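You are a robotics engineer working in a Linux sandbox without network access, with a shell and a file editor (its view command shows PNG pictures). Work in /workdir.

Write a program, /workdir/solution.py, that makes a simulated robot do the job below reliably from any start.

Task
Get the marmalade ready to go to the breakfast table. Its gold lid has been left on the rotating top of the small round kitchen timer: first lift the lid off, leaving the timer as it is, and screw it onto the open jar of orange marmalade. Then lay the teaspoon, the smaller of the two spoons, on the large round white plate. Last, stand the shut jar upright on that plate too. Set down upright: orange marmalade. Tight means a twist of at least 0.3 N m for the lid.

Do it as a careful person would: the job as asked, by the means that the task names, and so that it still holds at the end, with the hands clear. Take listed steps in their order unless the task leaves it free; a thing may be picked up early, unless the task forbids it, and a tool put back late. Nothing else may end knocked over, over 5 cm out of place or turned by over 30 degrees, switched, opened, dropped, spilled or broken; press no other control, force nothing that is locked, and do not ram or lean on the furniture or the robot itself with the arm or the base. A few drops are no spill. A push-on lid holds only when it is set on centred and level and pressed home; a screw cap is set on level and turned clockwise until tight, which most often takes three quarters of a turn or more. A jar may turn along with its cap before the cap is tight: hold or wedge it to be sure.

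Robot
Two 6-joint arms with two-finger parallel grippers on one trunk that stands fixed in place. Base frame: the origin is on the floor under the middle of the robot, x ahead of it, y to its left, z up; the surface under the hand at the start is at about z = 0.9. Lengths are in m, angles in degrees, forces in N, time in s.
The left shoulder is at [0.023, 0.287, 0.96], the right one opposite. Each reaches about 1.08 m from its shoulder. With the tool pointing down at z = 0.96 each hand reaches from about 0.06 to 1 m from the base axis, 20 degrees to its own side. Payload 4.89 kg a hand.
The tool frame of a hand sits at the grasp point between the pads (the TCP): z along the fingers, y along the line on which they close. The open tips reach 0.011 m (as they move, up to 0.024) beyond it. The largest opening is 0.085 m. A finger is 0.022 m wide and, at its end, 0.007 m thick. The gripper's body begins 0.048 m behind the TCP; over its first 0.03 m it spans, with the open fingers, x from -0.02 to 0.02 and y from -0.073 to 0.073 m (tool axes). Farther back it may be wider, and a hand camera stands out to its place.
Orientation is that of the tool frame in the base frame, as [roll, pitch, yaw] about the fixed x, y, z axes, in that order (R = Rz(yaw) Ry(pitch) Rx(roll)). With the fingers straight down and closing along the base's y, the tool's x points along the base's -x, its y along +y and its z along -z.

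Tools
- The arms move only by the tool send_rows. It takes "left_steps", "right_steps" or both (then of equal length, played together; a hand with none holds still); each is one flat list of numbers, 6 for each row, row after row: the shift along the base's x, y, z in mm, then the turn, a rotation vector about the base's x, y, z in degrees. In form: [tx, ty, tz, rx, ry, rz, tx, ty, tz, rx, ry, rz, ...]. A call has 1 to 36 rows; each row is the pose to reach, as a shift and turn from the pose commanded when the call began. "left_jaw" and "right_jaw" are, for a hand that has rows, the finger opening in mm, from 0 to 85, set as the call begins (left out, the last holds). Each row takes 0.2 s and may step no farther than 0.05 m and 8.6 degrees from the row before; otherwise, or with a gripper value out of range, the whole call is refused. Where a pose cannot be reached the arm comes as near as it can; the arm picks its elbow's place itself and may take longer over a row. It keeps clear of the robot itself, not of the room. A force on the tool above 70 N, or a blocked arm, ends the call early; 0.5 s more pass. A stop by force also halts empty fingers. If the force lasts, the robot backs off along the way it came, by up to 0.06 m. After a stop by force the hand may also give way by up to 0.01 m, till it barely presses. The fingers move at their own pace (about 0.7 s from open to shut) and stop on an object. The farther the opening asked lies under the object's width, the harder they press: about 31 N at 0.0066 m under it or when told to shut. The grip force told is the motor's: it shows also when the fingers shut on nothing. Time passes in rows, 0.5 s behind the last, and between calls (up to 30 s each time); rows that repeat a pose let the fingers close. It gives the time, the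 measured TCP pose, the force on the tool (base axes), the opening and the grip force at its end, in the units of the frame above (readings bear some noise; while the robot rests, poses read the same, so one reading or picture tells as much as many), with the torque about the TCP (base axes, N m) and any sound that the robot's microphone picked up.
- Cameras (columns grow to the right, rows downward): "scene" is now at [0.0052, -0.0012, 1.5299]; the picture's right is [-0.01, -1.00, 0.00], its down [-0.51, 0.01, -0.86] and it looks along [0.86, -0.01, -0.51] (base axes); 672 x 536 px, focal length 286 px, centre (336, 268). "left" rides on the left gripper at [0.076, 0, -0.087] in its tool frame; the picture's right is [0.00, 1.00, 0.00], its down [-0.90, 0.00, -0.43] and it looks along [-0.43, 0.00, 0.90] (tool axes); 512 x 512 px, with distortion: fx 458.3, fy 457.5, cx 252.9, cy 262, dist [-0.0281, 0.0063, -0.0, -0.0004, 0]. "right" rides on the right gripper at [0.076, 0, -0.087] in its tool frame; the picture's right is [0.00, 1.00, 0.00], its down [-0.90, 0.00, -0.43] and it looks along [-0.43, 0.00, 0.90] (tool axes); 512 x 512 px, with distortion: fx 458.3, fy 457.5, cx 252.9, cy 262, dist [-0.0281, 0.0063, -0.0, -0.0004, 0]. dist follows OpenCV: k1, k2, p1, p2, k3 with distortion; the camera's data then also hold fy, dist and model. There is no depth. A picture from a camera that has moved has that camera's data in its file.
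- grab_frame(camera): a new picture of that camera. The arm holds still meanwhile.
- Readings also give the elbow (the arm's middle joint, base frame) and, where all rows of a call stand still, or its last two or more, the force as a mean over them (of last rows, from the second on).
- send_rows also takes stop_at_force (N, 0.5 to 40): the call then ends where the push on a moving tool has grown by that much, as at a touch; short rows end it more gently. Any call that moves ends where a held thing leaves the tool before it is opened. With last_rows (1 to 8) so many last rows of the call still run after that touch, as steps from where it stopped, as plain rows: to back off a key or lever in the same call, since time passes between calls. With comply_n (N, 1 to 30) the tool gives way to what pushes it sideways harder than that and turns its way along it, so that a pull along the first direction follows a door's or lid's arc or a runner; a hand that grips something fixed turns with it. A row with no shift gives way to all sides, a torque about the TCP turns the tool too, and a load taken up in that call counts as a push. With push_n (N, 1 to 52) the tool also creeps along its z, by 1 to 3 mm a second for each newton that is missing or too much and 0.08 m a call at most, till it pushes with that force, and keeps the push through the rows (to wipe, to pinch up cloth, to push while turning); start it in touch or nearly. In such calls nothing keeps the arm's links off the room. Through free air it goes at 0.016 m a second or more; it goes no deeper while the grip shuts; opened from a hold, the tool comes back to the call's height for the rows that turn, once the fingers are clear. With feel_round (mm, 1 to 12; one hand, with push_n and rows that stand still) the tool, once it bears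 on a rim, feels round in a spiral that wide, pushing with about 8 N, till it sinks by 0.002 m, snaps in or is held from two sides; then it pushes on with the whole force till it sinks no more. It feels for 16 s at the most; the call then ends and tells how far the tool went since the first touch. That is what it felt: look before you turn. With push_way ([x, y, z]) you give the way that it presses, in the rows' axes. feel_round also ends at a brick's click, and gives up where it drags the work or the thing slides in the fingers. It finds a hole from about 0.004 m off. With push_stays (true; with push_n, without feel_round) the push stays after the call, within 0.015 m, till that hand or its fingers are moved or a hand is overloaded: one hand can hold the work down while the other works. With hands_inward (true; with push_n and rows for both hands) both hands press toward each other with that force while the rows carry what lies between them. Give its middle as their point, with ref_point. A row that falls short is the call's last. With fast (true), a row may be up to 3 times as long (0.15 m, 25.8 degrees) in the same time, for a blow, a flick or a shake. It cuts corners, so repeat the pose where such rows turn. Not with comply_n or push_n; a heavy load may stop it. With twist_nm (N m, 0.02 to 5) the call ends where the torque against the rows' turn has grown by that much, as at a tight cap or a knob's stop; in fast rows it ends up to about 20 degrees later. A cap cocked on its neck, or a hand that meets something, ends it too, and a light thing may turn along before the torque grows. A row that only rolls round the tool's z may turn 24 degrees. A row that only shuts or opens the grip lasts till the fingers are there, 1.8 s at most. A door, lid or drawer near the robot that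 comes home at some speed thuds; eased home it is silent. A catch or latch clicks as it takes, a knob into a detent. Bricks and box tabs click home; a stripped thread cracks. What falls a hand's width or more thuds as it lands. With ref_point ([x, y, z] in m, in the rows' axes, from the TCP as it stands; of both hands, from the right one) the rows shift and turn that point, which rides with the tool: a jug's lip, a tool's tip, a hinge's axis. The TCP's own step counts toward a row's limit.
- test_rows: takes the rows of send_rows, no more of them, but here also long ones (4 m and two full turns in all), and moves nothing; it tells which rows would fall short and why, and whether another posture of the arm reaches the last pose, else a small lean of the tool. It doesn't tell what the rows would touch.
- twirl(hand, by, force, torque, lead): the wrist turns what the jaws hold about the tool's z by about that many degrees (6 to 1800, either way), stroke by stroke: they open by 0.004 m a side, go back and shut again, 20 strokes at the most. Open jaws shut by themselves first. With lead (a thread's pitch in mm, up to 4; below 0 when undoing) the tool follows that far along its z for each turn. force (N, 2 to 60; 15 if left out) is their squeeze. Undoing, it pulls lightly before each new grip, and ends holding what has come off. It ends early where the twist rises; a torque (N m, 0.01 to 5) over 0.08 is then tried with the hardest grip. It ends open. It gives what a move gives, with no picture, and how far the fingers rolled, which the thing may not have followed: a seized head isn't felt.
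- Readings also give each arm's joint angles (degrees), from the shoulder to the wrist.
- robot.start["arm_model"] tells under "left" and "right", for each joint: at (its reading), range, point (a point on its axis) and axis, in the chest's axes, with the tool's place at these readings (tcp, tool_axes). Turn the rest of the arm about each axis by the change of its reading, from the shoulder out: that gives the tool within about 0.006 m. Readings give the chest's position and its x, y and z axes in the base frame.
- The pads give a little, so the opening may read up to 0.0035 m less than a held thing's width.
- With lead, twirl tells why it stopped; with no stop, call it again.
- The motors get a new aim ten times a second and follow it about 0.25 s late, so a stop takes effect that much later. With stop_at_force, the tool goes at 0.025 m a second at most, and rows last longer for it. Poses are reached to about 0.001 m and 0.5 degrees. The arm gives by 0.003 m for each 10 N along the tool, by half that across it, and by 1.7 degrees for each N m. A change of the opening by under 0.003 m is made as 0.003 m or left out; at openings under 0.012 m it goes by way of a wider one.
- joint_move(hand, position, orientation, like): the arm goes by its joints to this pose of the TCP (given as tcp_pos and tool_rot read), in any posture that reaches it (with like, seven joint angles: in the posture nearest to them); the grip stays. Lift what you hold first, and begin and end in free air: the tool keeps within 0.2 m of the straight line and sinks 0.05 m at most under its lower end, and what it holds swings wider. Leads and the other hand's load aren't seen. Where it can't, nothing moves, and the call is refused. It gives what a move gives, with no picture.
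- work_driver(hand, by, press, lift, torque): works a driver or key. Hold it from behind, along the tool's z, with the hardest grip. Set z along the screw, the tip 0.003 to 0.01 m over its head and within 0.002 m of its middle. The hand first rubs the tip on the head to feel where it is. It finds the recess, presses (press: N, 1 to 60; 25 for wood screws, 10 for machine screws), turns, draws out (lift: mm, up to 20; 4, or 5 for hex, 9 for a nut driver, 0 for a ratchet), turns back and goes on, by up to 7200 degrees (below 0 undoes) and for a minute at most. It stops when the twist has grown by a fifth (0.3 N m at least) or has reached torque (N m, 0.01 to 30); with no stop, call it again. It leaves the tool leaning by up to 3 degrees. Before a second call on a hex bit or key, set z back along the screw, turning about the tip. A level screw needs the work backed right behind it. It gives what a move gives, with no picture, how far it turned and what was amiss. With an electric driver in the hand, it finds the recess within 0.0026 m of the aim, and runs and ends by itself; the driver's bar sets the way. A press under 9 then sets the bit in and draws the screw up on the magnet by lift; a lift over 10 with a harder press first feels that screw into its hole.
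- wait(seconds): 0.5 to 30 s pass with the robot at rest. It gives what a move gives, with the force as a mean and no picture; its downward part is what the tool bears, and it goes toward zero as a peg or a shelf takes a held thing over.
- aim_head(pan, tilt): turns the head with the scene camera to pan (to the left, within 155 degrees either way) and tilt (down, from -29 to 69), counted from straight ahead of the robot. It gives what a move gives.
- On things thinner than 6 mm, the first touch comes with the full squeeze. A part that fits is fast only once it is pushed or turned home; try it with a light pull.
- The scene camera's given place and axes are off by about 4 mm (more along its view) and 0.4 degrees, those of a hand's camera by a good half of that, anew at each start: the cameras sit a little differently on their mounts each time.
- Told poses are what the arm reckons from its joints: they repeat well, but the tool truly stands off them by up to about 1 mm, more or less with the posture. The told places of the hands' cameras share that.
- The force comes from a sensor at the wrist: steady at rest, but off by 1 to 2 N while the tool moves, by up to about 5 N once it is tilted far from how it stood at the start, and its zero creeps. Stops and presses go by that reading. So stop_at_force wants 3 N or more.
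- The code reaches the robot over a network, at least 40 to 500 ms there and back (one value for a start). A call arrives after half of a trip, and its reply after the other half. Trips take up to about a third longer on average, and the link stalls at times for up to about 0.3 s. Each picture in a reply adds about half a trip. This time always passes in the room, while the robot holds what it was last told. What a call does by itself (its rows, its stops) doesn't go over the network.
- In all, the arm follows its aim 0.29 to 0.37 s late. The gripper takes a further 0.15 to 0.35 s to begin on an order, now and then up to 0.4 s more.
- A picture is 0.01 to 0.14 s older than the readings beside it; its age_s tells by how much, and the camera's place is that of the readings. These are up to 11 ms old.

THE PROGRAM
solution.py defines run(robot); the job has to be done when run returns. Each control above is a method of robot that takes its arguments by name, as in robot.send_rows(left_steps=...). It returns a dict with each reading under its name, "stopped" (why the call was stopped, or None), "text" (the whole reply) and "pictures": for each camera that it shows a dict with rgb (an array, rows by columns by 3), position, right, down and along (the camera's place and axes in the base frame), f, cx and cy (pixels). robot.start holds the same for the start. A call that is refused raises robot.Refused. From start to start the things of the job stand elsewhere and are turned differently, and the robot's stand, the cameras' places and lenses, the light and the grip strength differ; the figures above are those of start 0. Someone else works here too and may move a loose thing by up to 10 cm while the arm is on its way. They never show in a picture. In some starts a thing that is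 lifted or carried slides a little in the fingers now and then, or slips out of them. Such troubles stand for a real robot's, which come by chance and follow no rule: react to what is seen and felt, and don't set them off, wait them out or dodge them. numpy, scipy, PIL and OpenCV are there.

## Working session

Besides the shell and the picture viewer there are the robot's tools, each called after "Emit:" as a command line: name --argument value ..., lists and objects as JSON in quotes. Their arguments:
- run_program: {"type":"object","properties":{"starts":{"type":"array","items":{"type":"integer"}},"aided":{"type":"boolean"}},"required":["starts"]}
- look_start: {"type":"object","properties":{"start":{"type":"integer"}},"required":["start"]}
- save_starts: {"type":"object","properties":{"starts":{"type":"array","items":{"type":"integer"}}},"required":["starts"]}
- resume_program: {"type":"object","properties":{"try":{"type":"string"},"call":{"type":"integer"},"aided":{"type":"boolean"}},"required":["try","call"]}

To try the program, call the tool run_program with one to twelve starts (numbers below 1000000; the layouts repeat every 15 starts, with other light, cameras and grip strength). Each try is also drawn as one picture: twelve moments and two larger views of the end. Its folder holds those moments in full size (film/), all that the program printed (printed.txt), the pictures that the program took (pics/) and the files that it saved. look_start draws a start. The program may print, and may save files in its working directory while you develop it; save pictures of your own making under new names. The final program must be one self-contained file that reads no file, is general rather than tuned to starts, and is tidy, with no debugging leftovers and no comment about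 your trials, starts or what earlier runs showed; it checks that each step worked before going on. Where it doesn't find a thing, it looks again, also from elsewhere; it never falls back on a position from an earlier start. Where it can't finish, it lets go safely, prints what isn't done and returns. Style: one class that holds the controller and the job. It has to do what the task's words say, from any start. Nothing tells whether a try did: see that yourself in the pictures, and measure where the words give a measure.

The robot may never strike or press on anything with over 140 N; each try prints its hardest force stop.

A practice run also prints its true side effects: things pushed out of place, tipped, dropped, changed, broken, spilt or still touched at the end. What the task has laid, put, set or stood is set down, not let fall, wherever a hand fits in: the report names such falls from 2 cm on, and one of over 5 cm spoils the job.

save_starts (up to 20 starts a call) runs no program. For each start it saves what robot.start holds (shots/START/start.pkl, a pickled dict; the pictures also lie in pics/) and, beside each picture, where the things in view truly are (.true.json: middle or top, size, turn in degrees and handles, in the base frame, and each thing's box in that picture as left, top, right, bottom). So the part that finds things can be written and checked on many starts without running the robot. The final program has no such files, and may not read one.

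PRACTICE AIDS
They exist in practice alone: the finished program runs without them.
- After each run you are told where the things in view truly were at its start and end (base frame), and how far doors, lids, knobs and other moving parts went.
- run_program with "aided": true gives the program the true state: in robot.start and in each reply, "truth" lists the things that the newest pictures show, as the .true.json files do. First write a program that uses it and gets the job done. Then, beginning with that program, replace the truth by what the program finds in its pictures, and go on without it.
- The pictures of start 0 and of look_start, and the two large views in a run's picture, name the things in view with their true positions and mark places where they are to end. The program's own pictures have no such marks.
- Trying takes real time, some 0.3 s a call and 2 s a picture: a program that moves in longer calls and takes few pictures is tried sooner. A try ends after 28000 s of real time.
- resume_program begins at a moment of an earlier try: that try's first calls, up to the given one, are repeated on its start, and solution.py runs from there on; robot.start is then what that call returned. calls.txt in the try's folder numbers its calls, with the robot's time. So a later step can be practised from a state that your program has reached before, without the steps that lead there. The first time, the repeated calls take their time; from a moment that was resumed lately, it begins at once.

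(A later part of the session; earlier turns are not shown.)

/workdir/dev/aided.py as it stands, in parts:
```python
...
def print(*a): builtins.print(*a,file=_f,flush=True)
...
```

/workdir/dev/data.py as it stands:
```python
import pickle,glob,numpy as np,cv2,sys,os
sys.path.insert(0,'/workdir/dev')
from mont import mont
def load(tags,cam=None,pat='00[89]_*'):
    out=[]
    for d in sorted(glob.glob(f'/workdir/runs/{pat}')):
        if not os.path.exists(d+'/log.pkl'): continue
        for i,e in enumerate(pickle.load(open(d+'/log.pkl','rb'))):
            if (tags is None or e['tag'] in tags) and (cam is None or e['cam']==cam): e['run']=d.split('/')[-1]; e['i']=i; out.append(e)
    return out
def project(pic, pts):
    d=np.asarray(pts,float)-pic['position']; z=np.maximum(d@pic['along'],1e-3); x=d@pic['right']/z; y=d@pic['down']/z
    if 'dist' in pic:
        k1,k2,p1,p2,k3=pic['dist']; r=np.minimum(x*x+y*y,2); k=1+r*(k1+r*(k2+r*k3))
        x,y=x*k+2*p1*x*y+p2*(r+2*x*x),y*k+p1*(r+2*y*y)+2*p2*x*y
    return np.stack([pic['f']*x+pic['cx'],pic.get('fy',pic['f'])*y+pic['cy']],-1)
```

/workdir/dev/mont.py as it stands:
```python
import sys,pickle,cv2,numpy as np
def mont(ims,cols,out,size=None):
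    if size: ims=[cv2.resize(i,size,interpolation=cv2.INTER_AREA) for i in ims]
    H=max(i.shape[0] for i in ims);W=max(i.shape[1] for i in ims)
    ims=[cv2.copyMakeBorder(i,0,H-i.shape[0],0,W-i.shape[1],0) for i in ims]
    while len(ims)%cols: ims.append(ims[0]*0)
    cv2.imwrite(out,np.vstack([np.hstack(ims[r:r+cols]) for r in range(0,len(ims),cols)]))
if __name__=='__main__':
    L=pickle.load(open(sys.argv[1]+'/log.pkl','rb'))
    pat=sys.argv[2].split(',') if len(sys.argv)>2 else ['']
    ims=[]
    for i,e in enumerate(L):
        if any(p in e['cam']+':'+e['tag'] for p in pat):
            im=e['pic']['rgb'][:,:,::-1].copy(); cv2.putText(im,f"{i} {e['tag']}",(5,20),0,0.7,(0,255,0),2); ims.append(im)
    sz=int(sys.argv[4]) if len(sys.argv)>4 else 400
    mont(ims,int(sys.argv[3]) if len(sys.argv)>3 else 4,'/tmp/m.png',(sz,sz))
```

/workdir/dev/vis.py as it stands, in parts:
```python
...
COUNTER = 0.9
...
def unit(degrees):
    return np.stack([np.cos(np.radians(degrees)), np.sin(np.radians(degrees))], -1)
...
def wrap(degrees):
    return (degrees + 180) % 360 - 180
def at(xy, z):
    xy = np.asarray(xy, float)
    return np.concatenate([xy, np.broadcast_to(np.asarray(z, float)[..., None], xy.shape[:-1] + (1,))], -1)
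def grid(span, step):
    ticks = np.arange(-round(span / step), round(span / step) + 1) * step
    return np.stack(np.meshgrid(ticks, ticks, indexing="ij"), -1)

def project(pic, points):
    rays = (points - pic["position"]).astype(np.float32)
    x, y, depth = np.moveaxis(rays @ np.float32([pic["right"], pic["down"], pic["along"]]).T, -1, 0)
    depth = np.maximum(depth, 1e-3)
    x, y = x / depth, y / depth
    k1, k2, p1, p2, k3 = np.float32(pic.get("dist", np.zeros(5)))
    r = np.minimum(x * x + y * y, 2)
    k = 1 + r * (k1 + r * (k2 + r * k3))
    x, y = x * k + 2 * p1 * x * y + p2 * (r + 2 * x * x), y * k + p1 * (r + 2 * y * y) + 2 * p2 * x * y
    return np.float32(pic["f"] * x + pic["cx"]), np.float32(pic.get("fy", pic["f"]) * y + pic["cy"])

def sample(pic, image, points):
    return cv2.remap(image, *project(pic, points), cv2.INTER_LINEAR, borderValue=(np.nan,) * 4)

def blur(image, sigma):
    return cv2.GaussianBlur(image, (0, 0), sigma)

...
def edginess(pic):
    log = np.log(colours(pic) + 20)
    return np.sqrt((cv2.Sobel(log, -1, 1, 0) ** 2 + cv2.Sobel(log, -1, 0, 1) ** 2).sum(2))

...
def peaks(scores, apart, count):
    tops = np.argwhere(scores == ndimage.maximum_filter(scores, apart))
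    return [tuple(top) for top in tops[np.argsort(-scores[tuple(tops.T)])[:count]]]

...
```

View /tmp/m.png

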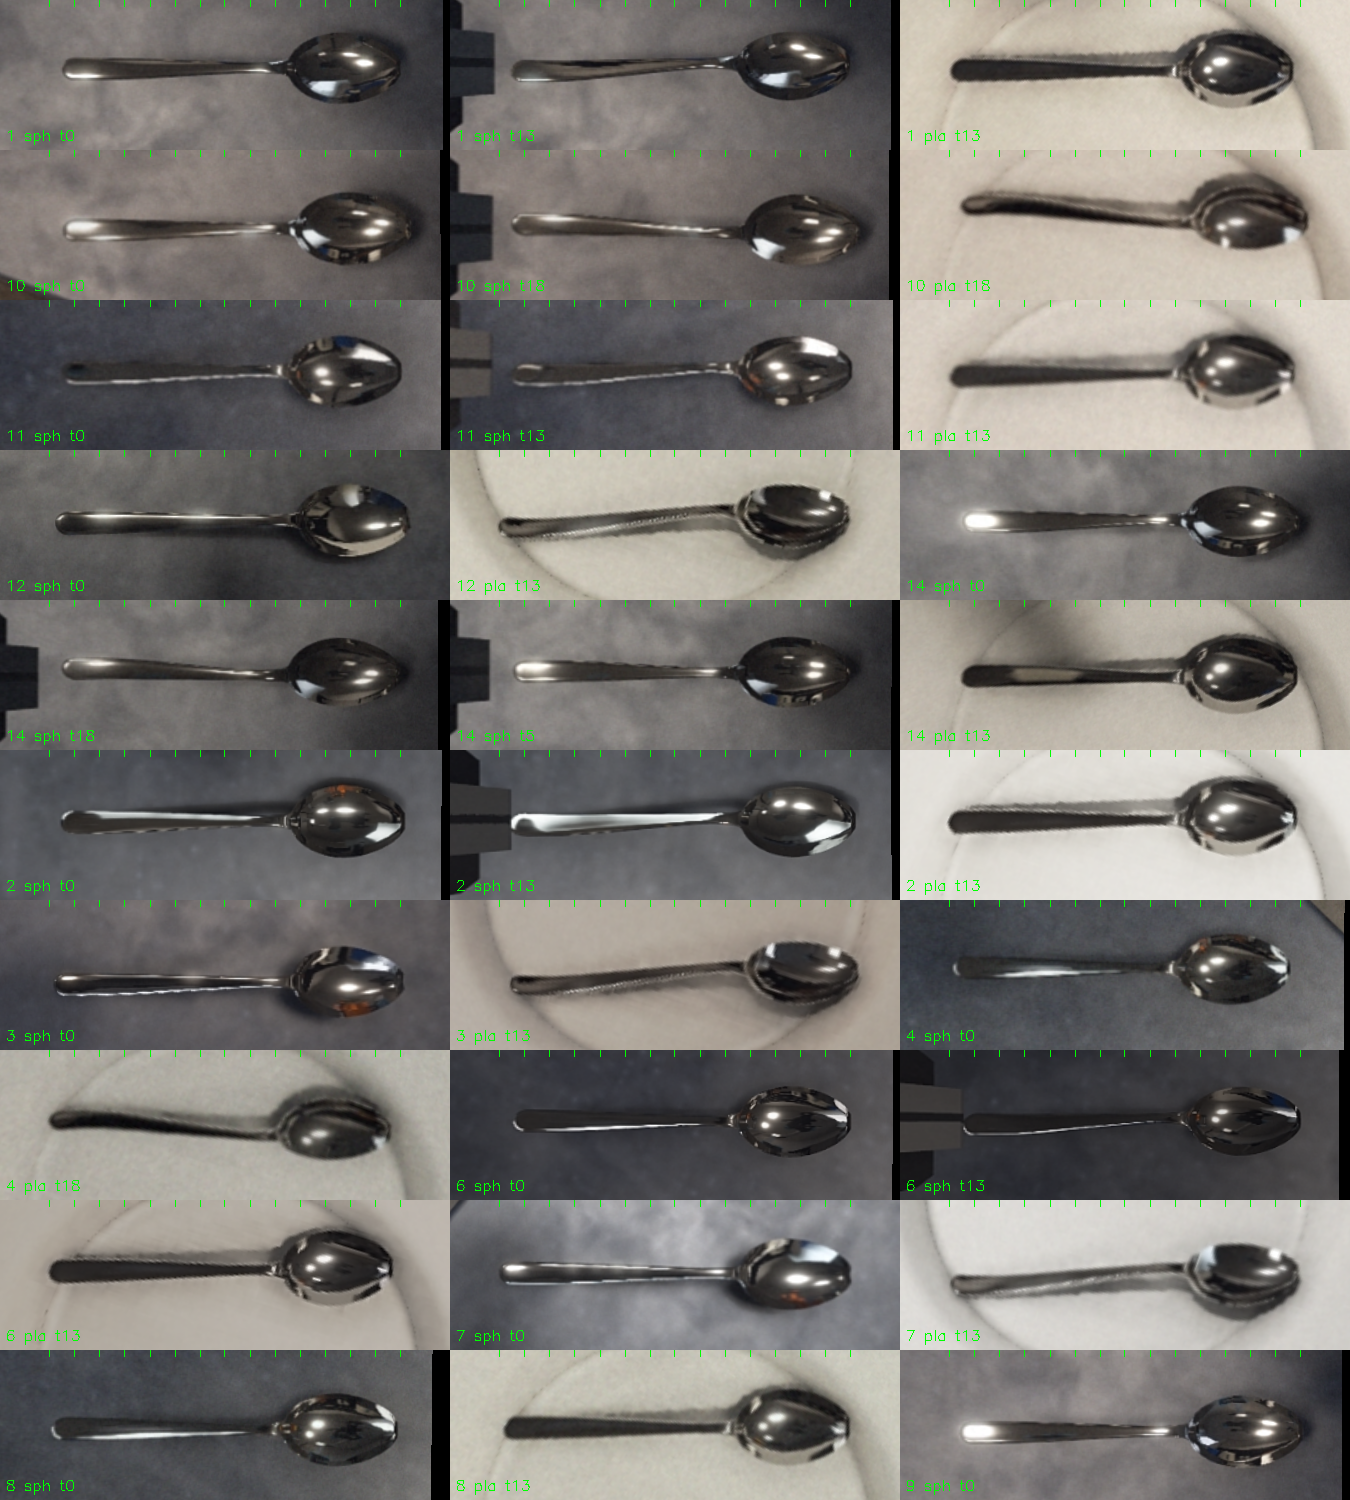

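```bash
cd /workdir && cat >> dev/vis.py <<'E'

def spoon_parts(offsets, heading, scale, slack):
    """Masks of (part, its surroundings) for the bowl and the two halves of the handle."""
    u, v = offsets @ unit(heading) / scale, np.abs(offsets @ unit(heading + 90)) / scale
    bowl = (np.hypot((u - 0.046) / 0.023, v / 0.0145) - 1) * 0.017
    handle = np.maximum(v - np.interp(u, [-0.068, 0.02], [0.0045, 0.0025]), np.abs(u + 0.02) - 0.048)
    gap = np.minimum(bowl, handle) - slack
    inside, around = np.clip(0.5 - gap / slack, 0, 1), (gap > slack) & (gap < slack + 0.008)
    beyond = (u < -0.07 - 2 * slack) & (u > -0.088) & (v < 0.007)
    zones = u > 0.022, np.abs(u) < 0.022, u < -0.022
    return [(inside * zone, around & zone) for zone in zones] + [(inside * zones[2], beyond)]

def match_spoon(pic, edges, middle, span, step, headings, z, scale=1.0):
    offsets = grid(0.092 * scale, step)
    rim = len(offsets) // 2
    places = np.asarray(middle) + grid(span + rim * step, step)
    pixel = np.linalg.norm(at(middle, z) - pic["position"]) / pic["f"]
    flat = sample(pic, blur(edges, max(0.4 * step / pixel, 0.3)), at(places, z))
    flat = np.nan_to_num(flat, nan=0.3)
    def mean(mask):
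        return cv2.matchTemplate(flat, np.float32(mask / mask.sum()), cv2.TM_CCORR) + SP['eps']
    scores = []
    for heading in headings:
        parts = [np.log(mean(part) / mean(around)) for part, around in spoon_parts(offsets, heading, scale, max(step, SP['px'] * pixel, SP['slack']))]
        scores.append((np.mean(parts[:3], 0) + np.min(parts, 0)) / 2)
    return places[rim:-rim, rim:-rim], np.max(scores, 0), np.asarray(headings)[np.argmax(scores, 0)]
SP=dict(eps=0.08,px=1.0,slack=0.0012,cap=0.8)
def find_spoons(pic, middle, span, z=COUNTER + 0.009, count=3):
    edges = np.minimum(edginess(pic), SP['cap'])
    places, scores, headings = match_spoon(pic, edges, middle, span, 0.0025, np.arange(0, 360, 5), z)
    found = []
    for top in peaks(scores, 25, count):
        near = headings[top] + np.arange(-4, 5)
        spots, small, ways = match_spoon(pic, edges, places[top], 0.006, 0.001, near, z)
        large = match_spoon(pic, edges, places[top], 0.035, 0.002, near[::2], z, 1.35)[1]
        best = np.unravel_index(small.argmax(), small.shape)
        found.append((spots[best], float(ways[best]), float(small[best]), float(large.max())))
    return sorted(found, key=lambda f: -f[2])
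E
cat > dev/t6.py <<'E'
import sys,time; sys.path.insert(0,'/workdir/dev')
from data import load,mont
from vis import *
for tags,cam,span in ((['scene2'],'scene',0.45),(['survey'],'right',0.2),(['sphover'],'right',0.14),(['platespoon'],None,0.13)):
  print(tags)
  for e in load(tags,cam):
    t=e['truth']['teaspoon']; c=np.array(t['centre']); a=t['yaw']
    t0=time.time()
    F=find_spoons(e['pic'],(0.7,0) if cam=='scene' else c[:2]+0.01,span,c[2]+0.002)
    print(e['run'][9:],e['cam'][0],' | '.join(f"{1000*(p-c[:2])@unit(a):.0f},{1000*(p-c[:2])@unit(a+90):.0f} a{wrap(h-a):.0f} s{s:.2f} L{l:.2f}" for p,h,s,l in F[:3 if cam=='scene' else 2]),f'{time.time()-t0:.1f}s')
E
python3 dev/t6.py
```

```text
['scene2']
1 s -108,-393 a30 s0.71 L0.49 | -318,-520 a-9 s0.67 L0.45 | -6,19 a6 s0.66 L0.64 1.0s
10 s 2,4 a5 s0.85 L0.77 | -269,-45 a158 s0.76 L0.50 | -317,-74 a150 s0.65 L0.61 0.9s
11 s 297,349 a-158 s0.73 L0.62 | 140,300 a-85 s0.70 L0.60 | -152,240 a-115 s0.68 L0.64 1.0s
12 s -386,227 a81 s0.86 L0.49 | -380,272 a-95 s0.77 L0.73 | -441,191 a-18 s0.67 L0.57 1.0s
14 s -6,1 a4 s0.64 L0.58 | -284,-205 a71 s0.63 L0.53 | -259,-150 a-113 s0.63 L0.53 1.0s
2 s 0,2 a2 s0.78 L0.74 | 285,-244 a178 s0.63 L0.47 | -258,-412 a174 s0.61 L0.39 1.0s
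3 s -12,335 a43 s0.74 L0.47 | -67,339 a-55 s0.68 L0.55 | -298,148 a-87 s0.64 L0.56 0.9s
4 s 473,-111 a139 s0.75 L0.83 | 1,-6 a-1 s0.75 L0.70 | 296,15 a-138 s0.74 L0.53 0.9s
5 s -215,-301 a175 s0.68 L0.53 | -111,-304 a170 s0.63 L0.63 | -218,-248 a12 s0.61 L0.74 0.9s
6 s 332,120 a55 s0.67 L0.60 | 522,146 a162 s0.66 L0.59 | 360,161 a-117 s0.65 L0.58 0.9s
7 s -45,209 a49 s0.73 L0.52 | 9,269 a45 s0.70 L0.57 | 160,-225 a146 s0.69 L0.54 0.9s
8 s 374,158 a-28 s0.87 L0.43 | 353,209 a-115 s0.81 L0.44 | 441,248 a-37 s0.63 L0.60 0.9s
9 s -205,-160 a171 s0.76 L0.53 | 1,-1 a5 s0.67 L0.72 | 119,-278 a41 s0.67 L0.55 0.9s
['survey']
1 r 8,-0 a2 s0.86 L0.78 | -209,126 a103 s0.51 L0.34 0.5s
10 r 1,-8 a2 s0.61 L0.70 | -130,256 a-169 s0.51 L0.37 0.5s
11 r -3,1 a-1 s0.80 L0.75 | -129,85 a16 s0.55 L0.51 0.5s
12 r 1,1 a0 s0.80 L0.71 | -36,131 a-73 s0.55 L0.58 0.5s
14 r 3,-1 a2 s0.65 L0.74 | -122,254 a-67 s0.51 L0.44 0.5s
2 r 3,4 a1 s0.95 L0.80 | -128,-176 a131 s0.51 L0.42 0.5s
3 r -1,-3 a0 s1.07 L0.83 | -46,161 a46 s0.61 L0.32 0.5s
4 r -3,1 a-2 s0.54 L0.58 | 164,-54 a132 s0.45 L0.44 0.5s
5 r 7,-1 a1 s0.64 L0.54 | -106,66 a-22 s0.59 L0.48 0.5s
6 r -229,-92 a-136 s0.73 L0.43 | 123,-223 a97 s0.67 L0.56 0.5s
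7 r -6,-1 a-1 s0.74 L0.61 | 187,24 a-163 s0.72 L0.58 0.5s
8 r 0,0 a-2 s0.64 L0.70 | 167,-143 a172 s0.48 L0.44 0.5s
9 r 2,-4 a1 s0.87 L0.73 | -157,164 a-36 s0.57 L0.51 0.5s
['sphover']
1 r 3,4 a1 s1.06 L0.62 | -178,59 a-95 s0.50 L0.45 0.5s
1 r -3,4 a3 s0.74 L0.47 | -152,55 a109 s0.20 L0.22 0.5s
10 r 7,-2 a1 s1.00 L0.61 | -2,-56 a155 s0.48 L0.25 0.5s
10 r 3,-1 a-1 s0.66 L0.47 | -65,9 a-25 s0.41 L0.29 0.5s
11 r 1,1 a0 s0.70 L0.47 | -21,102 a-163 s0.28 L0.19 0.5s
11 r -4,1 a1 s0.60 L0.40 | -100,5 a174 s0.43 L0.26 0.5s
12 r 1,-0 a0 s0.96 L0.65 | -14,80 a133 s0.37 L0.37 0.5s
14 r 3,1 a-1 s0.99 L0.67 | -171,-56 a167 s0.41 L0.26 0.5s
14 r 7,2 a0 s0.74 L0.44 | -40,-87 a-26 s0.35 L0.25 0.5s
14 r 7,2 a0 s0.63 L0.38 | -42,-108 a-14 s0.44 L0.29 0.5s
2 r 3,3 a1 s1.15 L0.70 | -154,118 a162 s0.39 L0.19 0.5s
2 r 2,4 a5 s0.89 L0.65 | -92,2 a-1 s0.65 L0.38 0.5s
3 r -1,-4 a1 s1.11 L0.71 | 189,25 a93 s0.62 L0.37 0.5s
4 r -1,4 a1 s0.88 L0.52 | 15,87 a-39 s0.31 L0.16 0.5s
6 r 3,3 a1 s0.95 L0.57 | -143,-101 a-170 s0.39 L0.29 0.5s
6 r 2,3 a3 s0.74 L0.43 | -113,-98 a-48 s0.41 L0.29 0.5s
7 r -1,-1 a0 s1.04 L0.66 | 121,-30 a-129 s0.60 L0.57 0.5s
8 r -1,-1 a1 s0.97 L0.57 | -138,-70 a168 s0.32 L0.26 0.5s
9 r 3,-2 a0 s1.07 L0.61 | -137,-66 a175 s0.43 L0.32 0.4s
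['platespoon']
1 r -2,4 a0 s0.93 L1.07 | -27,-181 a-18 s0.53 L0.37 0.4s
1 l 0,1 a2 s0.92 L0.83 | -139,-22 a85 s0.49 L0.32 0.4s
10 r 4,7 a-1 s0.92 L1.19 | -70,77 a32 s0.61 L0.36 0.5s
10 l 2,-0 a0 s0.94 L1.07 | -130,14 a68 s0.57 L0.40 0.4s
11 r -1,2 a1 s0.89 L1.15 | -91,56 a44 s0.56 L0.39 0.4s
11 l 2,-0 a2 s0.92 L0.86 | -125,9 a-116 s0.52 L0.38 0.4s
12 r -1,0 a2 s0.98 L1.07 | 78,-65 a-142 s0.57 L0.38 0.4s
12 l -1,-3 a1 s0.89 L0.96 | 133,-6 a67 s0.54 L0.35 0.5s
14 r 2,2 a1 s1.00 L0.90 | -127,16 a73 s0.41 L0.21 0.4s
14 l -2,1 a1 s0.76 L0.94 | 122,10 a107 s0.58 L0.39 0.4s
2 r -0,5 a1 s0.96 L1.29 | -92,57 a46 s0.67 L0.49 0.4s
2 l -0,1 a1 s1.00 L1.10 | -0,-180 a-172 s0.62 L0.35 0.4s
3 r 3,-3 a2 s0.86 L1.11 | 90,-59 a-137 s0.64 L0.42 0.4s
3 l 2,-1 a2 s0.82 L0.95 | 130,-12 a-109 s0.53 L0.38 0.4s
4 r -2,3 a-1 s0.89 L1.10 | 42,83 a156 s0.54 L0.30 0.5s
4 l 8,1 a0 s0.88 L0.98 | -132,2 a74 s0.54 L0.35 0.5s
5 l 44,96 a-126 s0.56 L0.34 | -36,52 a3 s0.55 L0.30 0.4s
6 r -2,5 a1 s0.79 L1.14 | -94,54 a45 s0.66 L0.44 0.4s
6 l 7,-0 a1 s0.90 L0.90 | -126,-6 a-113 s0.53 L0.35 0.5s
7 r -2,-3 a2 s0.98 L1.20 | 80,-67 a-140 s0.67 L0.51 0.4s
7 l -1,-2 a1 s0.91 L0.97 | 141,43 a86 s0.58 L0.37 0.4s
8 r 2,2 a2 s0.92 L1.08 | 49,80 a154 s0.55 L0.31 0.4s
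8 l -0,2 a2 s0.97 L1.02 | -138,3 a-113 s0.61 L0.43 0.4s
9 r 2,4 a-1 s0.81 L1.17 | -93,61 a-143 s0.59 L0.47 0.4s
9 l 4,0 a0 s0.82 L0.90 | -141,-16 a-104 s0.50 L0.34 0.4s
```

```bash
cd /workdir && cat > dev/sp.py <<'E'
from vis import *
SP=dict(eps=0.03,cap=0.35,sig=0.0007,slack=0.0015,ring=0.007,tang=0.5,w=0.5)
def spoon_masks(step, scale, slack):
    u, v = np.moveaxis(grid(0.088 * scale, step)[:, round(0.062*scale/step):-round(0.062*scale/step)], -1, 0) / scale
    bowl = (np.hypot((u - 0.046) / 0.023, v / 0.0145) - 1) * 0.017
    handle = np.maximum(abs(v) - np.interp(u, [-0.068, 0.02], [0.0042, 0.0025]), abs(u + 0.02) - 0.048)
    gap = np.minimum(bowl, handle) - slack
    inside, around = np.clip(0.5 - gap / slack, 0, 1), (gap > slack) & (gap < slack + SP['ring'])
    parts = []
    for side in (v > 0, v < 0):
        parts.append((0, inside * (side & (u > 0.024)), around & side & (u > 0.024)))
        for first in (-0.068, -0.038, -0.008):
            zone = (u > first) & (u < first + 0.03)
            parts.append((1, inside * zone, around & side & zone))
    parts.append((1, inside * (u < -0.048), (u < -0.07 - 2 * slack) & (abs(v) < 0.006)))
    parts.append((0, inside * (u > 0.05), around & (u > 0.069)))
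    return [(kind, *(np.float32(m / m.sum()) for m in masks)) for kind, *masks in parts]

def match_spoon(pic, middle, span, step, headings, z, scale=1.0):
    pixel = np.linalg.norm(at(middle, z) - pic["position"]) / pic["f"]
    masks = spoon_masks(step, scale, max(SP['slack'], step, pixel))
    long, wide = (n // 2 for n in masks[0][1].shape)
    fine = 2
    ticks = [np.arange(-(round(span / step) + n) * fine, (round(span / step) + n + 1) * fine) - (fine - 1) / 2 for n in (long, wide)]
    offsets = np.stack(np.meshgrid(*ticks, indexing="ij"), -1) * step / fine
    image = blur(np.log(np.float32(pic["rgb"]).mean(2) + 20), max(0.7, 0.25 * step / pixel))
    out = []
    for heading in headings:
        axes = np.array([unit(heading), unit(heading + 90)])
        flat = sample(pic, image, at(middle + offsets @ axes, z))
        gu, gv = (np.nan_to_num(np.minimum(abs(g) * max(pixel, 0.001) * 2 / (step / fine), SP['cap']), nan=SP['cap']/2) for g in np.gradient(flat))
        maps = [cv2.resize(m, None, fx=1 / fine, fy=1 / fine, interpolation=cv2.INTER_AREA) for m in (np.hypot(gu, gv), gv, np.maximum(gv - SP['tang'] * gu, 0))]
        parts = np.sort([np.log((cv2.matchTemplate(maps[2 * k], a, cv2.TM_CCORR) + SP['eps']) / (cv2.matchTemplate(maps[k], b, cv2.TM_CCORR) + SP['eps'])) for k, a, b in masks], 0)
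        score = (1-SP['w'])*parts.mean(0) + SP['w']*parts[:2].mean(0)
        for top in peaks(score, 15, 2):
            out.append((float(score[top]), middle + grid(span, step)[top] @ axes, float(heading)))
    return sorted(out, key=lambda f: -f[0])

def find_spoons(pic, middle, span, z, count=3):
    found = []
    for score, place, heading in match_spoon(pic, np.asarray(middle), span, 0.003, np.arange(0, 360, 5), z):
        if all(np.linalg.norm(place - f[1]) > 0.05 for f in found):
            near = heading + np.arange(-4, 5)
            found.append(match_spoon(pic, place, 0.008, 0.0012, near, z)[0] + (match_spoon(pic, place, 0.03, 0.0016, near[::2], z, 1.35)[0][0],))
            if len(found) == count: break
    return sorted(found, key=lambda f: -f[0])
E
cat > dev/t6.py <<'E'
import sys,time; sys.path.insert(0,'/workdir/dev')
from data import load,mont
from sp import *
for tags,cam,span in ((['scene2'],'scene',0.4),(['survey'],'right',0.2),(['sphover'],'right',0.14),(['platespoon'],'right',0.13)):
  print(tags)
  for e in load(tags,cam):
    t=e['truth']['teaspoon']; c=np.array(t['centre']); a=t['yaw']
    t0=time.time()
    F=find_spoons(e['pic'],(0.7,0) if cam=='scene' else c[:2]+0.01,span,c[2]+0.002)
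    print(e['run'][9:],e['cam'][0],' | '.join(f"{1000*(p-c[:2])@unit(a):.0f},{1000*(p-c[:2])@unit(a+90):.0f} a{wrap(h-a):.0f} s{s:.2f} L{l:.2f}" for s,p,h,l in F[:3 if cam=='scene' else 2]),f'{time.time()-t0:.1f}s')
E
python3 dev/t6.py
```

```text
['scene2']Traceback (most recent call last):
  File "/workdir/dev/t6.py", line 9, in <module>
    F=find_spoons(e['pic'],(0.7,0) if cam=='scene' else c[:2]+0.01,span,c[2]+0.002)
  File "/workdir/dev/sp.py", line 41, in find_spoons
    for score, place, heading in match_spoon(pic, np.asarray(middle), span, 0.003, np.arange(0, 360, 5), z):
                                 ~~~~~~~~~~~^^^^^^^^^^^^^^^^^^^^^^^^^^^^^^^^^^^^^^^^^^^^^^^^^^^^^^^^^^^^^^^
  File "/workdir/dev/sp.py", line 33, in match_spoon
    parts = np.sort([np.log((cv2.matchTemplate(maps[2 * k], a, cv2.TM_CCORR) + SP['eps']) / (cv2.matchTemplate(maps[k], b, cv2.TM_CCORR) + SP['eps'])) for k, a, b in masks], 0)
                             ~~~~~~~~~~~~~~~~~^^^^^^^^^^^^^^^^^^^^^^^^^^^^^^
cv2.error: OpenCV(4.12.0) /io/opencv/modules/imgproc/src/templmatch.cpp:1168: error: (-215:Assertion failed) (depth == CV_8U || depth == CV_32F) && type == _templ.type() && _img.dims() <= 2 in function 'matchTemplate'
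```

```bash
cd /workdir && sed -i 's/maps = \[cv2.resize(m, None/maps = [cv2.resize(np.float32(m), None/' dev/sp.py && python3 dev/t6.py
```

```text
['scene2']
1 s -96,-328 a-65 s1.13 L0.78 | -391,239 a-167 s0.90 L0.61 | -457,195 a58 s0.88 L0.74 2.6s
10 s 6,5 a5 s1.23 L0.68 | -236,460 a65 s0.91 L0.64 | -26,495 a131 s0.89 L0.76 2.6s
11 s 145,265 a99 s0.97 L0.69 | 451,-181 a-81 s0.87 L0.50 | 9,-2 a-5 s0.83 L0.57 2.6s
12 s 4,-9 a-1 s1.07 L0.86 | -391,178 a167 s0.97 L0.77 | 244,117 a62 s0.88 L0.67 2.7s
14 s -2,1 a6 s1.14 L0.46 | -262,-154 a-114 s0.95 L0.67 | -134,491 a164 s0.78 L0.67 2.9s
2 s 1,2 a4 s1.30 L0.70 | -222,-145 a-1 s0.88 L0.82 | -260,-412 a174 s0.85 L0.56 2.8s
3 s 3,-4 a-7 s0.92 L0.59 | 361,-133 a-157 s0.85 L0.61 | 613,334 a153 s0.77 L0.48 2.7s
4 s 2,-6 a-3 s1.27 L0.51 | 275,1 a36 s0.97 L0.80 | 40,-491 a-135 s0.91 L0.58 2.7s
5 s -194,228 a87 s0.89 L0.51 | 72,170 a-98 s0.88 L0.74 | -104,337 a24 s0.87 L0.74 2.6s
6 s 10,-1 a-6 s1.01 L0.63 | 35,-254 a62 s0.87 L0.75 | 255,-413 a-121 s0.86 L0.58 2.7s
7 s 4,-7 a-3 s1.11 L0.36 | 257,-255 a-2 s0.81 L0.62 | 312,-241 a-150 s0.81 L0.62 2.9s
8 s 9,3 a-5 s1.07 L0.54 | 61,-371 a-52 s0.95 L0.72 | 264,-357 a-122 s0.88 L0.57 2.9s
9 s 4,-0 a6 s1.02 L0.64 | 23,383 a-37 s0.86 L0.65 | 56,339 a110 s0.79 L0.54 2.9s
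['survey']
1 r 7,1 a3 s1.03 L0.47 | -209,122 a102 s0.66 L0.45 1.2s
10 r -2,-6 a3 s0.83 L0.50 | -205,107 a-75 s0.62 L0.36 1.2s
11 r -3,1 a-2 s1.06 L0.51 | 187,-205 a-87 s0.76 L0.41 1.2s
12 r 2,-0 a0 s1.16 L0.56 | 151,252 a-159 s0.66 L0.30 1.2s
14 r 3,-2 a1 s0.87 L0.53 | -47,290 a56 s0.74 L0.48 1.2s
2 r 2,4 a1 s1.17 L0.47 | -239,-156 a173 s0.75 L0.29 1.2s
3 r -2,-3 a0 s1.37 L0.57 | 245,73 a162 s0.73 L0.61 1.2s
4 r 2,0 a-5 s0.75 L0.31 | -106,-254 a-160 s0.73 L0.42 1.2s
5 r 6,-1 a2 s0.68 L0.37 | 57,224 a-65 s0.63 L0.60 1.2s
6 r -1,2 a-4 s0.84 L0.39 | 38,-252 a-131 s0.74 L0.38 1.1s
7 r -3,-1 a-1 s1.17 L0.36 | 156,-192 a166 s0.71 L0.52 1.2s
8 r 1,0 a-2 s0.80 L0.41 | 110,-156 a31 s0.71 L0.41 1.1s
9 r 2,-3 a1 s1.03 L0.51 | -28,157 a-149 s0.69 L0.40 1.1s
['sphover']
1 r 3,4 a1 s1.30 L0.40 | -61,2 a-178 s0.44 L0.39 0.9s
1 r 5,4 a3 s1.00 L0.56 | -107,-26 a-151 s0.13 L0.16 0.9s
10 r 5,-0 a1 s1.05 L0.32 | -24,-48 a-29 s0.57 L0.47 0.9s
10 r 6,-1 a-1 s1.01 L0.41 | -39,-99 a44 s0.37 L-0.03 0.8s
11 r 2,1 a0 s0.98 L0.28 | -54,-0 a-178 s0.26 L0.28 0.9s
11 r 4,1 a1 s0.90 L0.56 | -85,4 a172 s0.41 L0.34 0.8s
12 r 2,-0 a0 s1.24 L0.49 | 144,54 a-151 s0.50 L0.40 0.8s
14 r 5,1 a-1 s1.04 L0.26 | -57,-93 a-24 s0.48 L0.37 0.8s
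14 r 3,1 a-1 s1.09 L0.47 | -48,-85 a-27 s0.37 L0.34 0.8s
14 r 5,2 a0 s0.94 L0.35 | -105,-96 a172 s0.35 L0.27 0.8s
2 r 3,4 a2 s1.22 L0.43 | -46,2 a-177 s0.43 L0.40 0.8s
2 r 4,4 a3 s0.93 L0.70 | -74,3 a176 s0.52 L0.43 0.9s
3 r -1,-4 a0 s1.33 L0.41 | 194,-28 a117 s0.51 L0.40 0.8s
4 r 2,4 a1 s0.93 L0.29 | -136,-98 a15 s0.22 L0.13 0.8s
6 r 2,3 a1 s1.06 L0.30 | -118,-97 a15 s0.24 L0.29 0.8s
6 r 3,2 a3 s0.88 L0.57 | -73,2 a179 s0.53 L0.44 0.9s
7 r -2,-1 a-1 s1.37 L0.39 | 120,107 a-154 s0.55 L0.46 0.9s
8 r 0,-0 a1 s1.13 L0.33 | -56,-1 a-179 s0.27 L0.33 0.9s
9 r 4,-2 a0 s1.12 L0.27 | -33,-86 a-16 s0.51 L0.41 0.9s
['platespoon']
1 r -1,5 a2 s1.06 L0.74 | -35,89 a-175 s0.45 L0.25 0.8s
10 r 4,6 a-2 s1.06 L0.83 | -69,75 a35 s0.47 L0.15 0.8s
11 r -1,3 a1 s1.14 L0.74 | -93,51 a48 s0.48 L0.10 0.9s
12 r 0,1 a3 s1.13 L0.79 | 105,-34 a-122 s0.46 L0.29 0.9s
14 r 2,2 a2 s1.16 L0.56 | -127,12 a74 s0.57 L0.11 0.9s
2 r -2,5 a2 s1.10 L0.90 | -128,-4 a-112 s0.59 L0.38 0.8s
3 r 4,-2 a3 s1.04 L0.78 | 128,-0 a65 s0.56 L0.36 0.8s
4 r -4,1 a-1 s1.07 L0.77 | -117,32 a-131 s0.47 L0.32 0.9s
6 r -2,5 a2 s0.96 L0.79 | -128,-4 a-113 s0.55 L0.36 0.9s
7 r 0,-3 a2 s1.14 L0.83 | 105,-41 a-123 s0.59 L0.32 0.8s
8 r 1,1 a1 s1.16 L0.73 | -119,24 a-127 s0.48 L0.30 0.8s
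9 r 1,3 a-3 s1.01 L0.84 | 73,72 a-26 s0.55 L0.43 0.8s
```

```bash
cd /workdir && for r in runs/009_*; do echo "== $r"; grep -E "STOP|MOVED|SHORT|jar in" $r/trace.txt | cut -c1-150; grep -E "^spat" $r/trace.txt | cut -c1-100; done; cat runs/009_start5/printed.txt | tail -5; cat runs/009_start5/trace.txt | cut -c1-200
```

```text
== runs/009_start10
spat t 126.3 tcp [ 0.4465 -0.1888  0.9242] rel [ 13. -90. -17.] yaw -71.0 tilt 18 w 0.0304 F [0.5, 0
spat t 149.3 tcp [ 0.4568 -0.2716  0.9243] rel [  2.  -7. -17.] yaw -71.0 tilt 18 w 0.03 F [0.7, -0.
== runs/009_start11
spat t 130.4 tcp [ 0.5535 -0.2506  0.9252] rel [ 66.  72. -18.] yaw 70.0 tilt 13 w 0.0301 F [-0.7, -
spat t 149.9 tcp [ 0.6176 -0.1866  0.9257] rel [  2.   8. -19.] yaw 70.0 tilt 13 w 0.0301 F [-0.9, 0
== runs/009_start12
spat t 141.4 tcp [ 0.7877 -0.165   0.9247] rel [  8.   1. -18.] yaw 8.0 tilt 0 w 0.0304 F [-0.8, 0.7
== runs/009_start14
SHORT ['right hand out of reach, approached as far as the arm can: row 17 (row 17: joint 3 at its end (1 is at the shoulder); short by 0.017 m and 1.0
MOVED dinner plate [0.876, 0.026, 0.912] [0.948, 0.033, 0.912]
STOP 162.2 stopped in row 4 (right hand): the held thing left the tool; the commanded pose is now the measured one
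SHORT ['right hand out of reach, approached as far as the arm can: row 4 (row 4: joint 3 at its end (1 is at the shoulder); short by 0.006 m and 2.0 d
SHORT ['left hand out of reach, approached as far as the arm can: row 17 (row 17: joint 3 at its end (1 is at the shoulder); short by 0.028 m and 1.0 
spat t 132.2 tcp [ 0.5972 -0.2377  0.9355] rel [ 15.   4. -28.] yaw -73.0 tilt 9 w 0.0304 F [0.7, -0
spat t 156.9 tcp [ 0.595  -0.2307  0.9249] rel [  4.  -7. -18.] yaw -71.0 tilt 18 w 0.0299 F [0.0, -
spat t 174.4 tcp [ 0.6163 -0.2058  0.9247] rel [  1.  -8. -18.] yaw -83.0 tilt 5 w 0.0299 F [0.4, -0
== runs/009_start2
SHORT ['right hand out of reach, approached as far as the arm can: row 4 (row 4: joint 3 at its end (1 is at the shoulder); short by 0.011 m and 0.0 d
spat t 146.7 tcp [ 0.64   -0.2754  0.9248] rel [ -7. -85. -18.] yaw -164.0 tilt 13 w 0.0296 F [0.7, 
spat t 169.4 tcp [ 0.6392 -0.3583  0.9247] rel [ -6.  -2. -18.] yaw -164.0 tilt 13 w 0.03 F [-0.1, -
== runs/009_start3
STOP 170.0 stopped in row 5 (left hand): the held thing left the tool; the commanded pose is now the measured one
MOVED dinner plate [0.8, 0.01, 0.912] [0.978, 0.01, 0.912]
SHORT ['left hand out of reach, approached as far as the arm can: row 4 (row 4: joint 3 at its end (1 is at the shoulder); short by 0.008 m and 1.0 de
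spat t 128.3 tcp [ 0.5913 -0.226   0.9248] rel [  6.   6. -18.] yaw 46.0 tilt 0 w 0.0304 F [0.3, -0.
== runs/009_start4
spat t 124.4 tcp [ 0.576  -0.2705  0.9246] rel [ -6.   6. -18.] yaw 134.0 tilt 0 w 0.0301 F [-0.9, -
== runs/009_start5
jar in the way
== runs/009_start6
SHORT ['right hand out of reach, approached as far as the arm can: row 4 (row 4: joint 3 at its end (1 is at the shoulder); short by 0.009 m and 0.0 d
STOP 222.4 stopped in row 5 (left hand): the held thing left the tool; the commanded pose is now the measured one
MOVED orange marmalade jar [0.645 0.031] [0.605 0.034] shut
MOVED orange marmalade jar [0.605 0.034] [0.565 0.033] shut
MOVED orange marmalade jar [0.565 0.033] [0.526 0.031] shut
SHORT ['left hand out of reach, approached as far as the arm can: row 3 (row 3: joint 3 at its end (1 is at the shoulder); short by 0.031 m and 0.0 de
SHORT ['left hand out of reach, approached as far as the arm can: row 1 (row 1: joint 3 at its end (1 is at the shoulder); short by 0.029 m and 0.0 de
SHORT ['left hand out of reach, approached as far as the arm can: row 1 (row 1: joint 3 at its end (1 is at the shoulder); short by 0.029 m and 0.0 de
SHORT ['left hand out of reach, approached as far as the arm can: row 1 (row 1: joint 3 at its end (1 is at the shoulder); short by 0.029 m and 0.0 de
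SHORT ['left hand out of reach, approached as far as the arm can: row 1 (row 1: joint 3 at its end (1 is at the shoulder); short by 0.029 m and 0.0 de
SHORT ['left hand out of reach, approached as far as the arm can: row 1 (row 1: joint 3 at its end (1 is at the shoulder); short by 0.029 m and 0.0 de
SHORT ['left hand out of reach, approached as far as the arm can: row 1 (row 1: joint 3 at its end (1 is at the shoulder); short by 0.029 m and 0.0 de
SHORT ['left hand out of reach, approached as far as the arm can: row 1 (row 1: joint 3 at its end (1 is at the shoulder); short by 0.029 m and 0.0 de
SHORT ['left hand out of reach, approached as far as the arm can: row 1 (row 1: joint 3 at its end (1 is at the shoulder); short by 0.029 m and 0.0 de
SHORT ['left hand out of reach, approached as far as the arm can: row 1 (row 1: joint 3 at its end (1 is at the shoulder); short by 0.029 m and 0.0 de
SHORT ['left hand out of reach, approached as far as the arm can: row 1 (row 1: joint 3 at its end (1 is at the shoulder); short by 0.029 m and 0.0 de
SHORT ['left hand out of reach, approached as far as the arm can: row 19 (row 19: joint 6 at its end (1 is at the shoulder); short by 0.021 m and 1.0 
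SHORT ['left hand out of reach, approached as far as the arm can: row 2 (row 2: joint 6 at its end (1 is at the shoulder); short by 0.011 m and 1.0 de
SHORT ['left hand out of reach, approached as far as the arm can: row 2 (row 2: joint 6 at its end (1 is at the shoulder); short by 0.011 m and 1.0 de
SHORT ['left hand out of reach, approached as far as the arm can: row 3 (row 3: joint 6 at its end (1 is at the shoulder); short by 0.021 m and 1.0 de
SHORT ['left hand out of reach, approached as far as the arm can: row 3 (row 3: joint 6 at its end (1 is at the shoulder); short by 0.011 m and 1.0 de
SHORT ['left hand out of reach, approached as far as the arm can: row 4 (row 4: joint 6 at its end (1 is at the shoulder); short by 0.021 m and 1.0 de
SHORT ['left hand out of reach, approached as far as the arm can: row 4 (row 4: joint 6 at its end (1 is at the shoulder); short by 0.011 m and 1.0 de
SHORT ['left hand out of reach, approached as far as the arm can: row 6 (row 6: joint 6 at its end (1 is at the shoulder); short by 0.021 m and 2.0 de
SHORT ['left hand out of reach, approached as far as the arm can: row 1 (row 1: joint 3, 6 at its end (1 is at the shoulder); short by 0.01 m and 0.0 
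SHORT ['left hand out of reach, approached as far as the arm can: row 1 (row 1: joint 3, 6 at its end (1 is at the shoulder); short by 0.019 m and 0.0
SHORT ['left hand out of reach, approached as far as the arm can: row 1 (row 1: joint 3, 6 at its end (1 is at the shoulder); short by 0.019 m and 0.0
SHORT ['left hand out of reach, approached as far as the arm can: row 1 (row 1: joint 3, 6 at its end (1 is at the shoulder); short by 0.019 m and 0.0
SHORT ['left hand out of reach, approached as far as the arm can: row 1 (row 1: joint 3, 6 at its end (1 is at the shoulder); short by 0.019 m and 0.0
SHORT ['left hand out of reach, approached as far as the arm can: row 1 (row 1: joint 3, 6 at its end (1 is at the shoulder); short by 0.019 m and 0.0
SHORT ['left hand out of reach, approached as far as the arm can: row 1 (row 1: joint 3, 6 at its end (1 is at the shoulder); short by 0.019 m and 0.0
SHORT ['left hand out of reach, approached as far as the arm can: row 1 (row 1: joint 3, 6 at its end (1 is at the shoulder); short by 0.019 m and 0.0
SHORT ['left hand out of reach, approached as far as the arm can: row 3 (row 3: joint 3, 6 at its end (1 is at the shoulder); short by 0.016 m and 0.0
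SHORT ['left hand out of reach, approached as far as the arm can: row 1 (row 1: joint 3, 6 at its end (1 is at the shoulder); short by 0.018 m and 2.0
SHORT ['left hand out of reach, approached as far as the arm can: row 1 (row 1: joint 3, 6 at its end (1 is at the shoulder); short by 0.027 m and 2.0
spat t 148.3 tcp [ 0.6498 -0.2772  0.9248] rel [ 84.  -7. -18.] yaw 114.0 tilt 13 w 0.0296 F [-0.2, 
spat t 170.8 tcp [ 0.7362 -0.2915  0.9248] rel [ -2.   8. -18.] yaw 114.0 tilt 13 w 0.03 F [-0.4, -0
== runs/009_start7
spat t 123.7 tcp [ 0.4753 -0.0905  0.9245] rel [  6.   5. -17.] yaw 40.0 tilt 0 w 0.0304 F [-0.1, 0.
== runs/009_start8
SHORT ['right hand out of reach, approached as far as the arm can: row 18 (row 18: joint 3 at its end (1 is at the shoulder); short by 0.011 m and 1.0
SHORT ['right hand out of reach, approached as far as the arm can: row 9 (row 9: joint 3 at its end (1 is at the shoulder); short by 0.022 m and 7.0 d
spat t 145.6 tcp [ 0.6933 -0.2203  0.9247] rel [  4.  14. -18.] yaw 119.0 tilt 0 w 0.0299 F [0.1, 0.
== runs/009_start9
STOP 168.2 stopped in row 9 (left hand): the held thing left the tool; the commanded pose is now the measured one
STOP 184.6 stopped in row 4 (left hand): the held thing left the tool; the commanded pose is now the measured one
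STOP 204.8 stopped in row 3 (left hand): the held thing left the tool; the commanded pose is now the measured one
spat t 124.0 tcp [ 0.5368 -0.1621  0.9247] rel [  1.  -8. -18.] yaw -80.0 tilt 0 w 0.0296 F [0.1, 0.
hold t 36.9 tcp [ 0.4838 -0.0855  0.9381] rel [ 0.  2. 13.] yaw -122.0 tilt 0 w 0.0712 F [-0.3, 1.0, -3.2]
lidat t 48.4 tcp [0.4928 0.1172 0.9802] rel [  0.  -0. -16.] yaw -146.0 tilt 0 w 0.0764 F [0.3, 0.8, 0.0]
lidgrip t 50.5 tcp [0.4929 0.1172 0.9806] rel [ -1.  -0. -17.] yaw -146.0 tilt 0 w 0.0604 F [0.2, 0.5, 0.4]
lidup t 52.6 tcp [0.4923 0.1173 1.0454] rel [ -0.  -0. -17.] yaw -146.0 tilt 0 w 0.0604 F [0.4, 1.2, -1.2]
lidover t 55.2 tcp [ 0.4838 -0.0838  1.0446] rel [ -1.  -0. -17.] yaw -143.0 tilt 0 w 0.0604 F [1.2, 0.9, 0.4]
lidon t 59.5 tcp [ 0.4844 -0.0836  1.0192] rel [ -1.  -0. -16.] yaw -143.0 tilt 0 w 0.0604 F [0.9, 0.5, 0.4]
loose t 62.7 tcp [ 0.4841 -0.0842  1.0797] rel [ -0.   0. -78.] yaw -143.0 tilt 0 w 0.0764 F [0.4, 0.8, -0.8]
turn [(60, 0.07), (120, 0.07), (180, 0.06), (195, 0.05), (210, 0.06), (225, 0.06), (240, 0.04), (255, 0.25), (259, 0.4), (263, 0.49), (267, 0.56)] [0.4844, -0.0849, 1.0152]
tight t 84.3 tcp [ 0.4844 -0.0849  1.0152] rel [ -1.  -0. -15.] yaw -48.0 tilt 0 w 0.0612 F [-0.8, -1.4, 6.2]
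tight t 84.3 tcp [ 0.4834 -0.0869  0.9382] rel [-0.  2. 14.] yaw -123.0 tilt 0 w 0.0712 F [0.0, 6.3, -3.5]
jar in the way
jardeep t 133.3 tcp [ 0.4822 -0.0825  0.9659] rel [  1.  -2. -15.] yaw -122.0 tilt 0 w 0.0852 F [-0.2, 1.3, 0.9]
jarup t 137.3 tcp [ 0.4825 -0.0822  1.0017] rel [  1.  -2. -15.] yaw -122.0 tilt 0 w 0.0704 F [0.5, 0.9, -5.8]
jarover t 141.6 tcp [ 0.7707 -0.0329  1.0016] rel [  1.  -2. -15.] yaw -103.0 tilt 0 w 0.0704 F [0.3, -0.1, -5.3]
jardown t 146.2 tcp [ 0.7711 -0.0332  0.9727] rel [  1.  -2. -15.] yaw -103.0 tilt 0 w 0.0704 F [0.9, 0.1, -3.0]
```

```bash
cd /workdir
python3 - <<'E'
import sys; sys.path.insert(0,'dev')
from data import *
ims=[]
for e in load(['spat'],'right')[:8]:
    i=e['pic']['rgb'][:,:,::-1].copy(); cv2.putText(i,e['run'][9:]+' '+e['tag'],(5,25),0,0.9,(0,255,0),2); ims.append(i)
for e in load(['jarover'],'scene')[:4]:
    i=cv2.resize(e['pic']['rgb'][100:356,200:456,::-1],(512,512)); cv2.putText(i,e['run'][9:]+' '+e['tag'],(5,25),0,0.9,(0,255,0),2); ims.append(i)
for e in load(['jarover'],'left')[:2]+load(['jardeep'],'left')[:2]:
    i=e['pic']['rgb'][:,:,::-1].copy(); cv2.putText(i,e['run'][9:]+' '+e['tag'],(5,25),0,0.9,(0,255,0),2); ims.append(i)
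mont(ims,4,'/tmp/m.png',(340,340))
E
grep -h "^turn" runs/009_*/trace.txt | sed 's/.*(180/(180/' | cut -c1-200
```

```text
(180, 0.05), (195, 0.07), (210, 0.07), (225, 0.07), (240, 0.06), (255, 0.32), (259, 0.41), (263, 0.49), (267, 0.57)] [0.4988, 0.1278, 1.0154]
(180, 0.07), (195, 0.05), (210, 0.06), (225, 0.07), (240, 0.03), (255, 0.32), (259, 0.39), (263, 0.5), (267, 0.56)] [0.5769, 0.0087, 1.0151]
(180, 0.04), (195, 0.04), (210, 0.04), (225, 0.06), (240, 0.03), (255, 0.32), (259, 0.43), (263, 0.5), (267, 0.56)] [0.5755, 0.0472, 1.0147]
(180, 0.06), (195, 0.05), (210, 0.07), (225, 0.07), (240, 0.05), (255, 0.33), (259, 0.37), (263, 0.51)] [0.5722, 0.0286, 1.0157]
(180, 0.03), (195, 0.03), (210, 0.06), (225, 0.06), (240, 0.05), (255, 0.36), (259, 0.42), (263, 0.48), (267, 0.56)] [0.5757, -0.0282, 1.0147]
(180, 0.06), (195, 0.08), (210, 0.07), (225, 0.06), (240, 0.03), (255, 0.31), (259, 0.37), (263, 0.45), (267, 0.49), (271, 0.56)] [0.5551, -0.0302, 1.0145]
(180, 0.07), (195, 0.06), (210, 0.07), (225, 0.06), (240, 0.06), (255, 0.34), (259, 0.39), (263, 0.5), (267, 0.55)] [0.5939, -0.0235, 1.0155]
(180, 0.06), (195, 0.05), (210, 0.06), (225, 0.06), (240, 0.04), (255, 0.25), (259, 0.4), (263, 0.49), (267, 0.56)] [0.4844, -0.0849, 1.0152]
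(180, 0.08), (195, 0.06), (210, 0.06), (225, 0.06), (240, 0.08), (255, 0.3), (259, 0.34), (263, 0.49), (267, 0.55)] [0.5715, 0.0109, 1.0159]
(180, 0.06), (195, 0.07), (210, 0.07), (225, 0.06), (240, 0.02), (255, 0.3), (259, 0.38), (263, 0.45), (267, 0.55)] [0.471, 0.0786, 1.0155]
(180, 0.05), (195, 0.07), (210, 0.06), (225, 0.05), (240, 0.07), (255, 0.33), (259, 0.41), (263, 0.47), (267, 0.56)] [0.5844, 0.0286, 1.0149]
(180, 0.07), (195, 0.08), (210, 0.07), (225, 0.06), (240, 0.07), (255, 0.34), (259, 0.39), (263, 0.45), (267, 0.44), (271, 0.48), (275, 0.58)] [0.5458, 0.0121, 1.0136]
```

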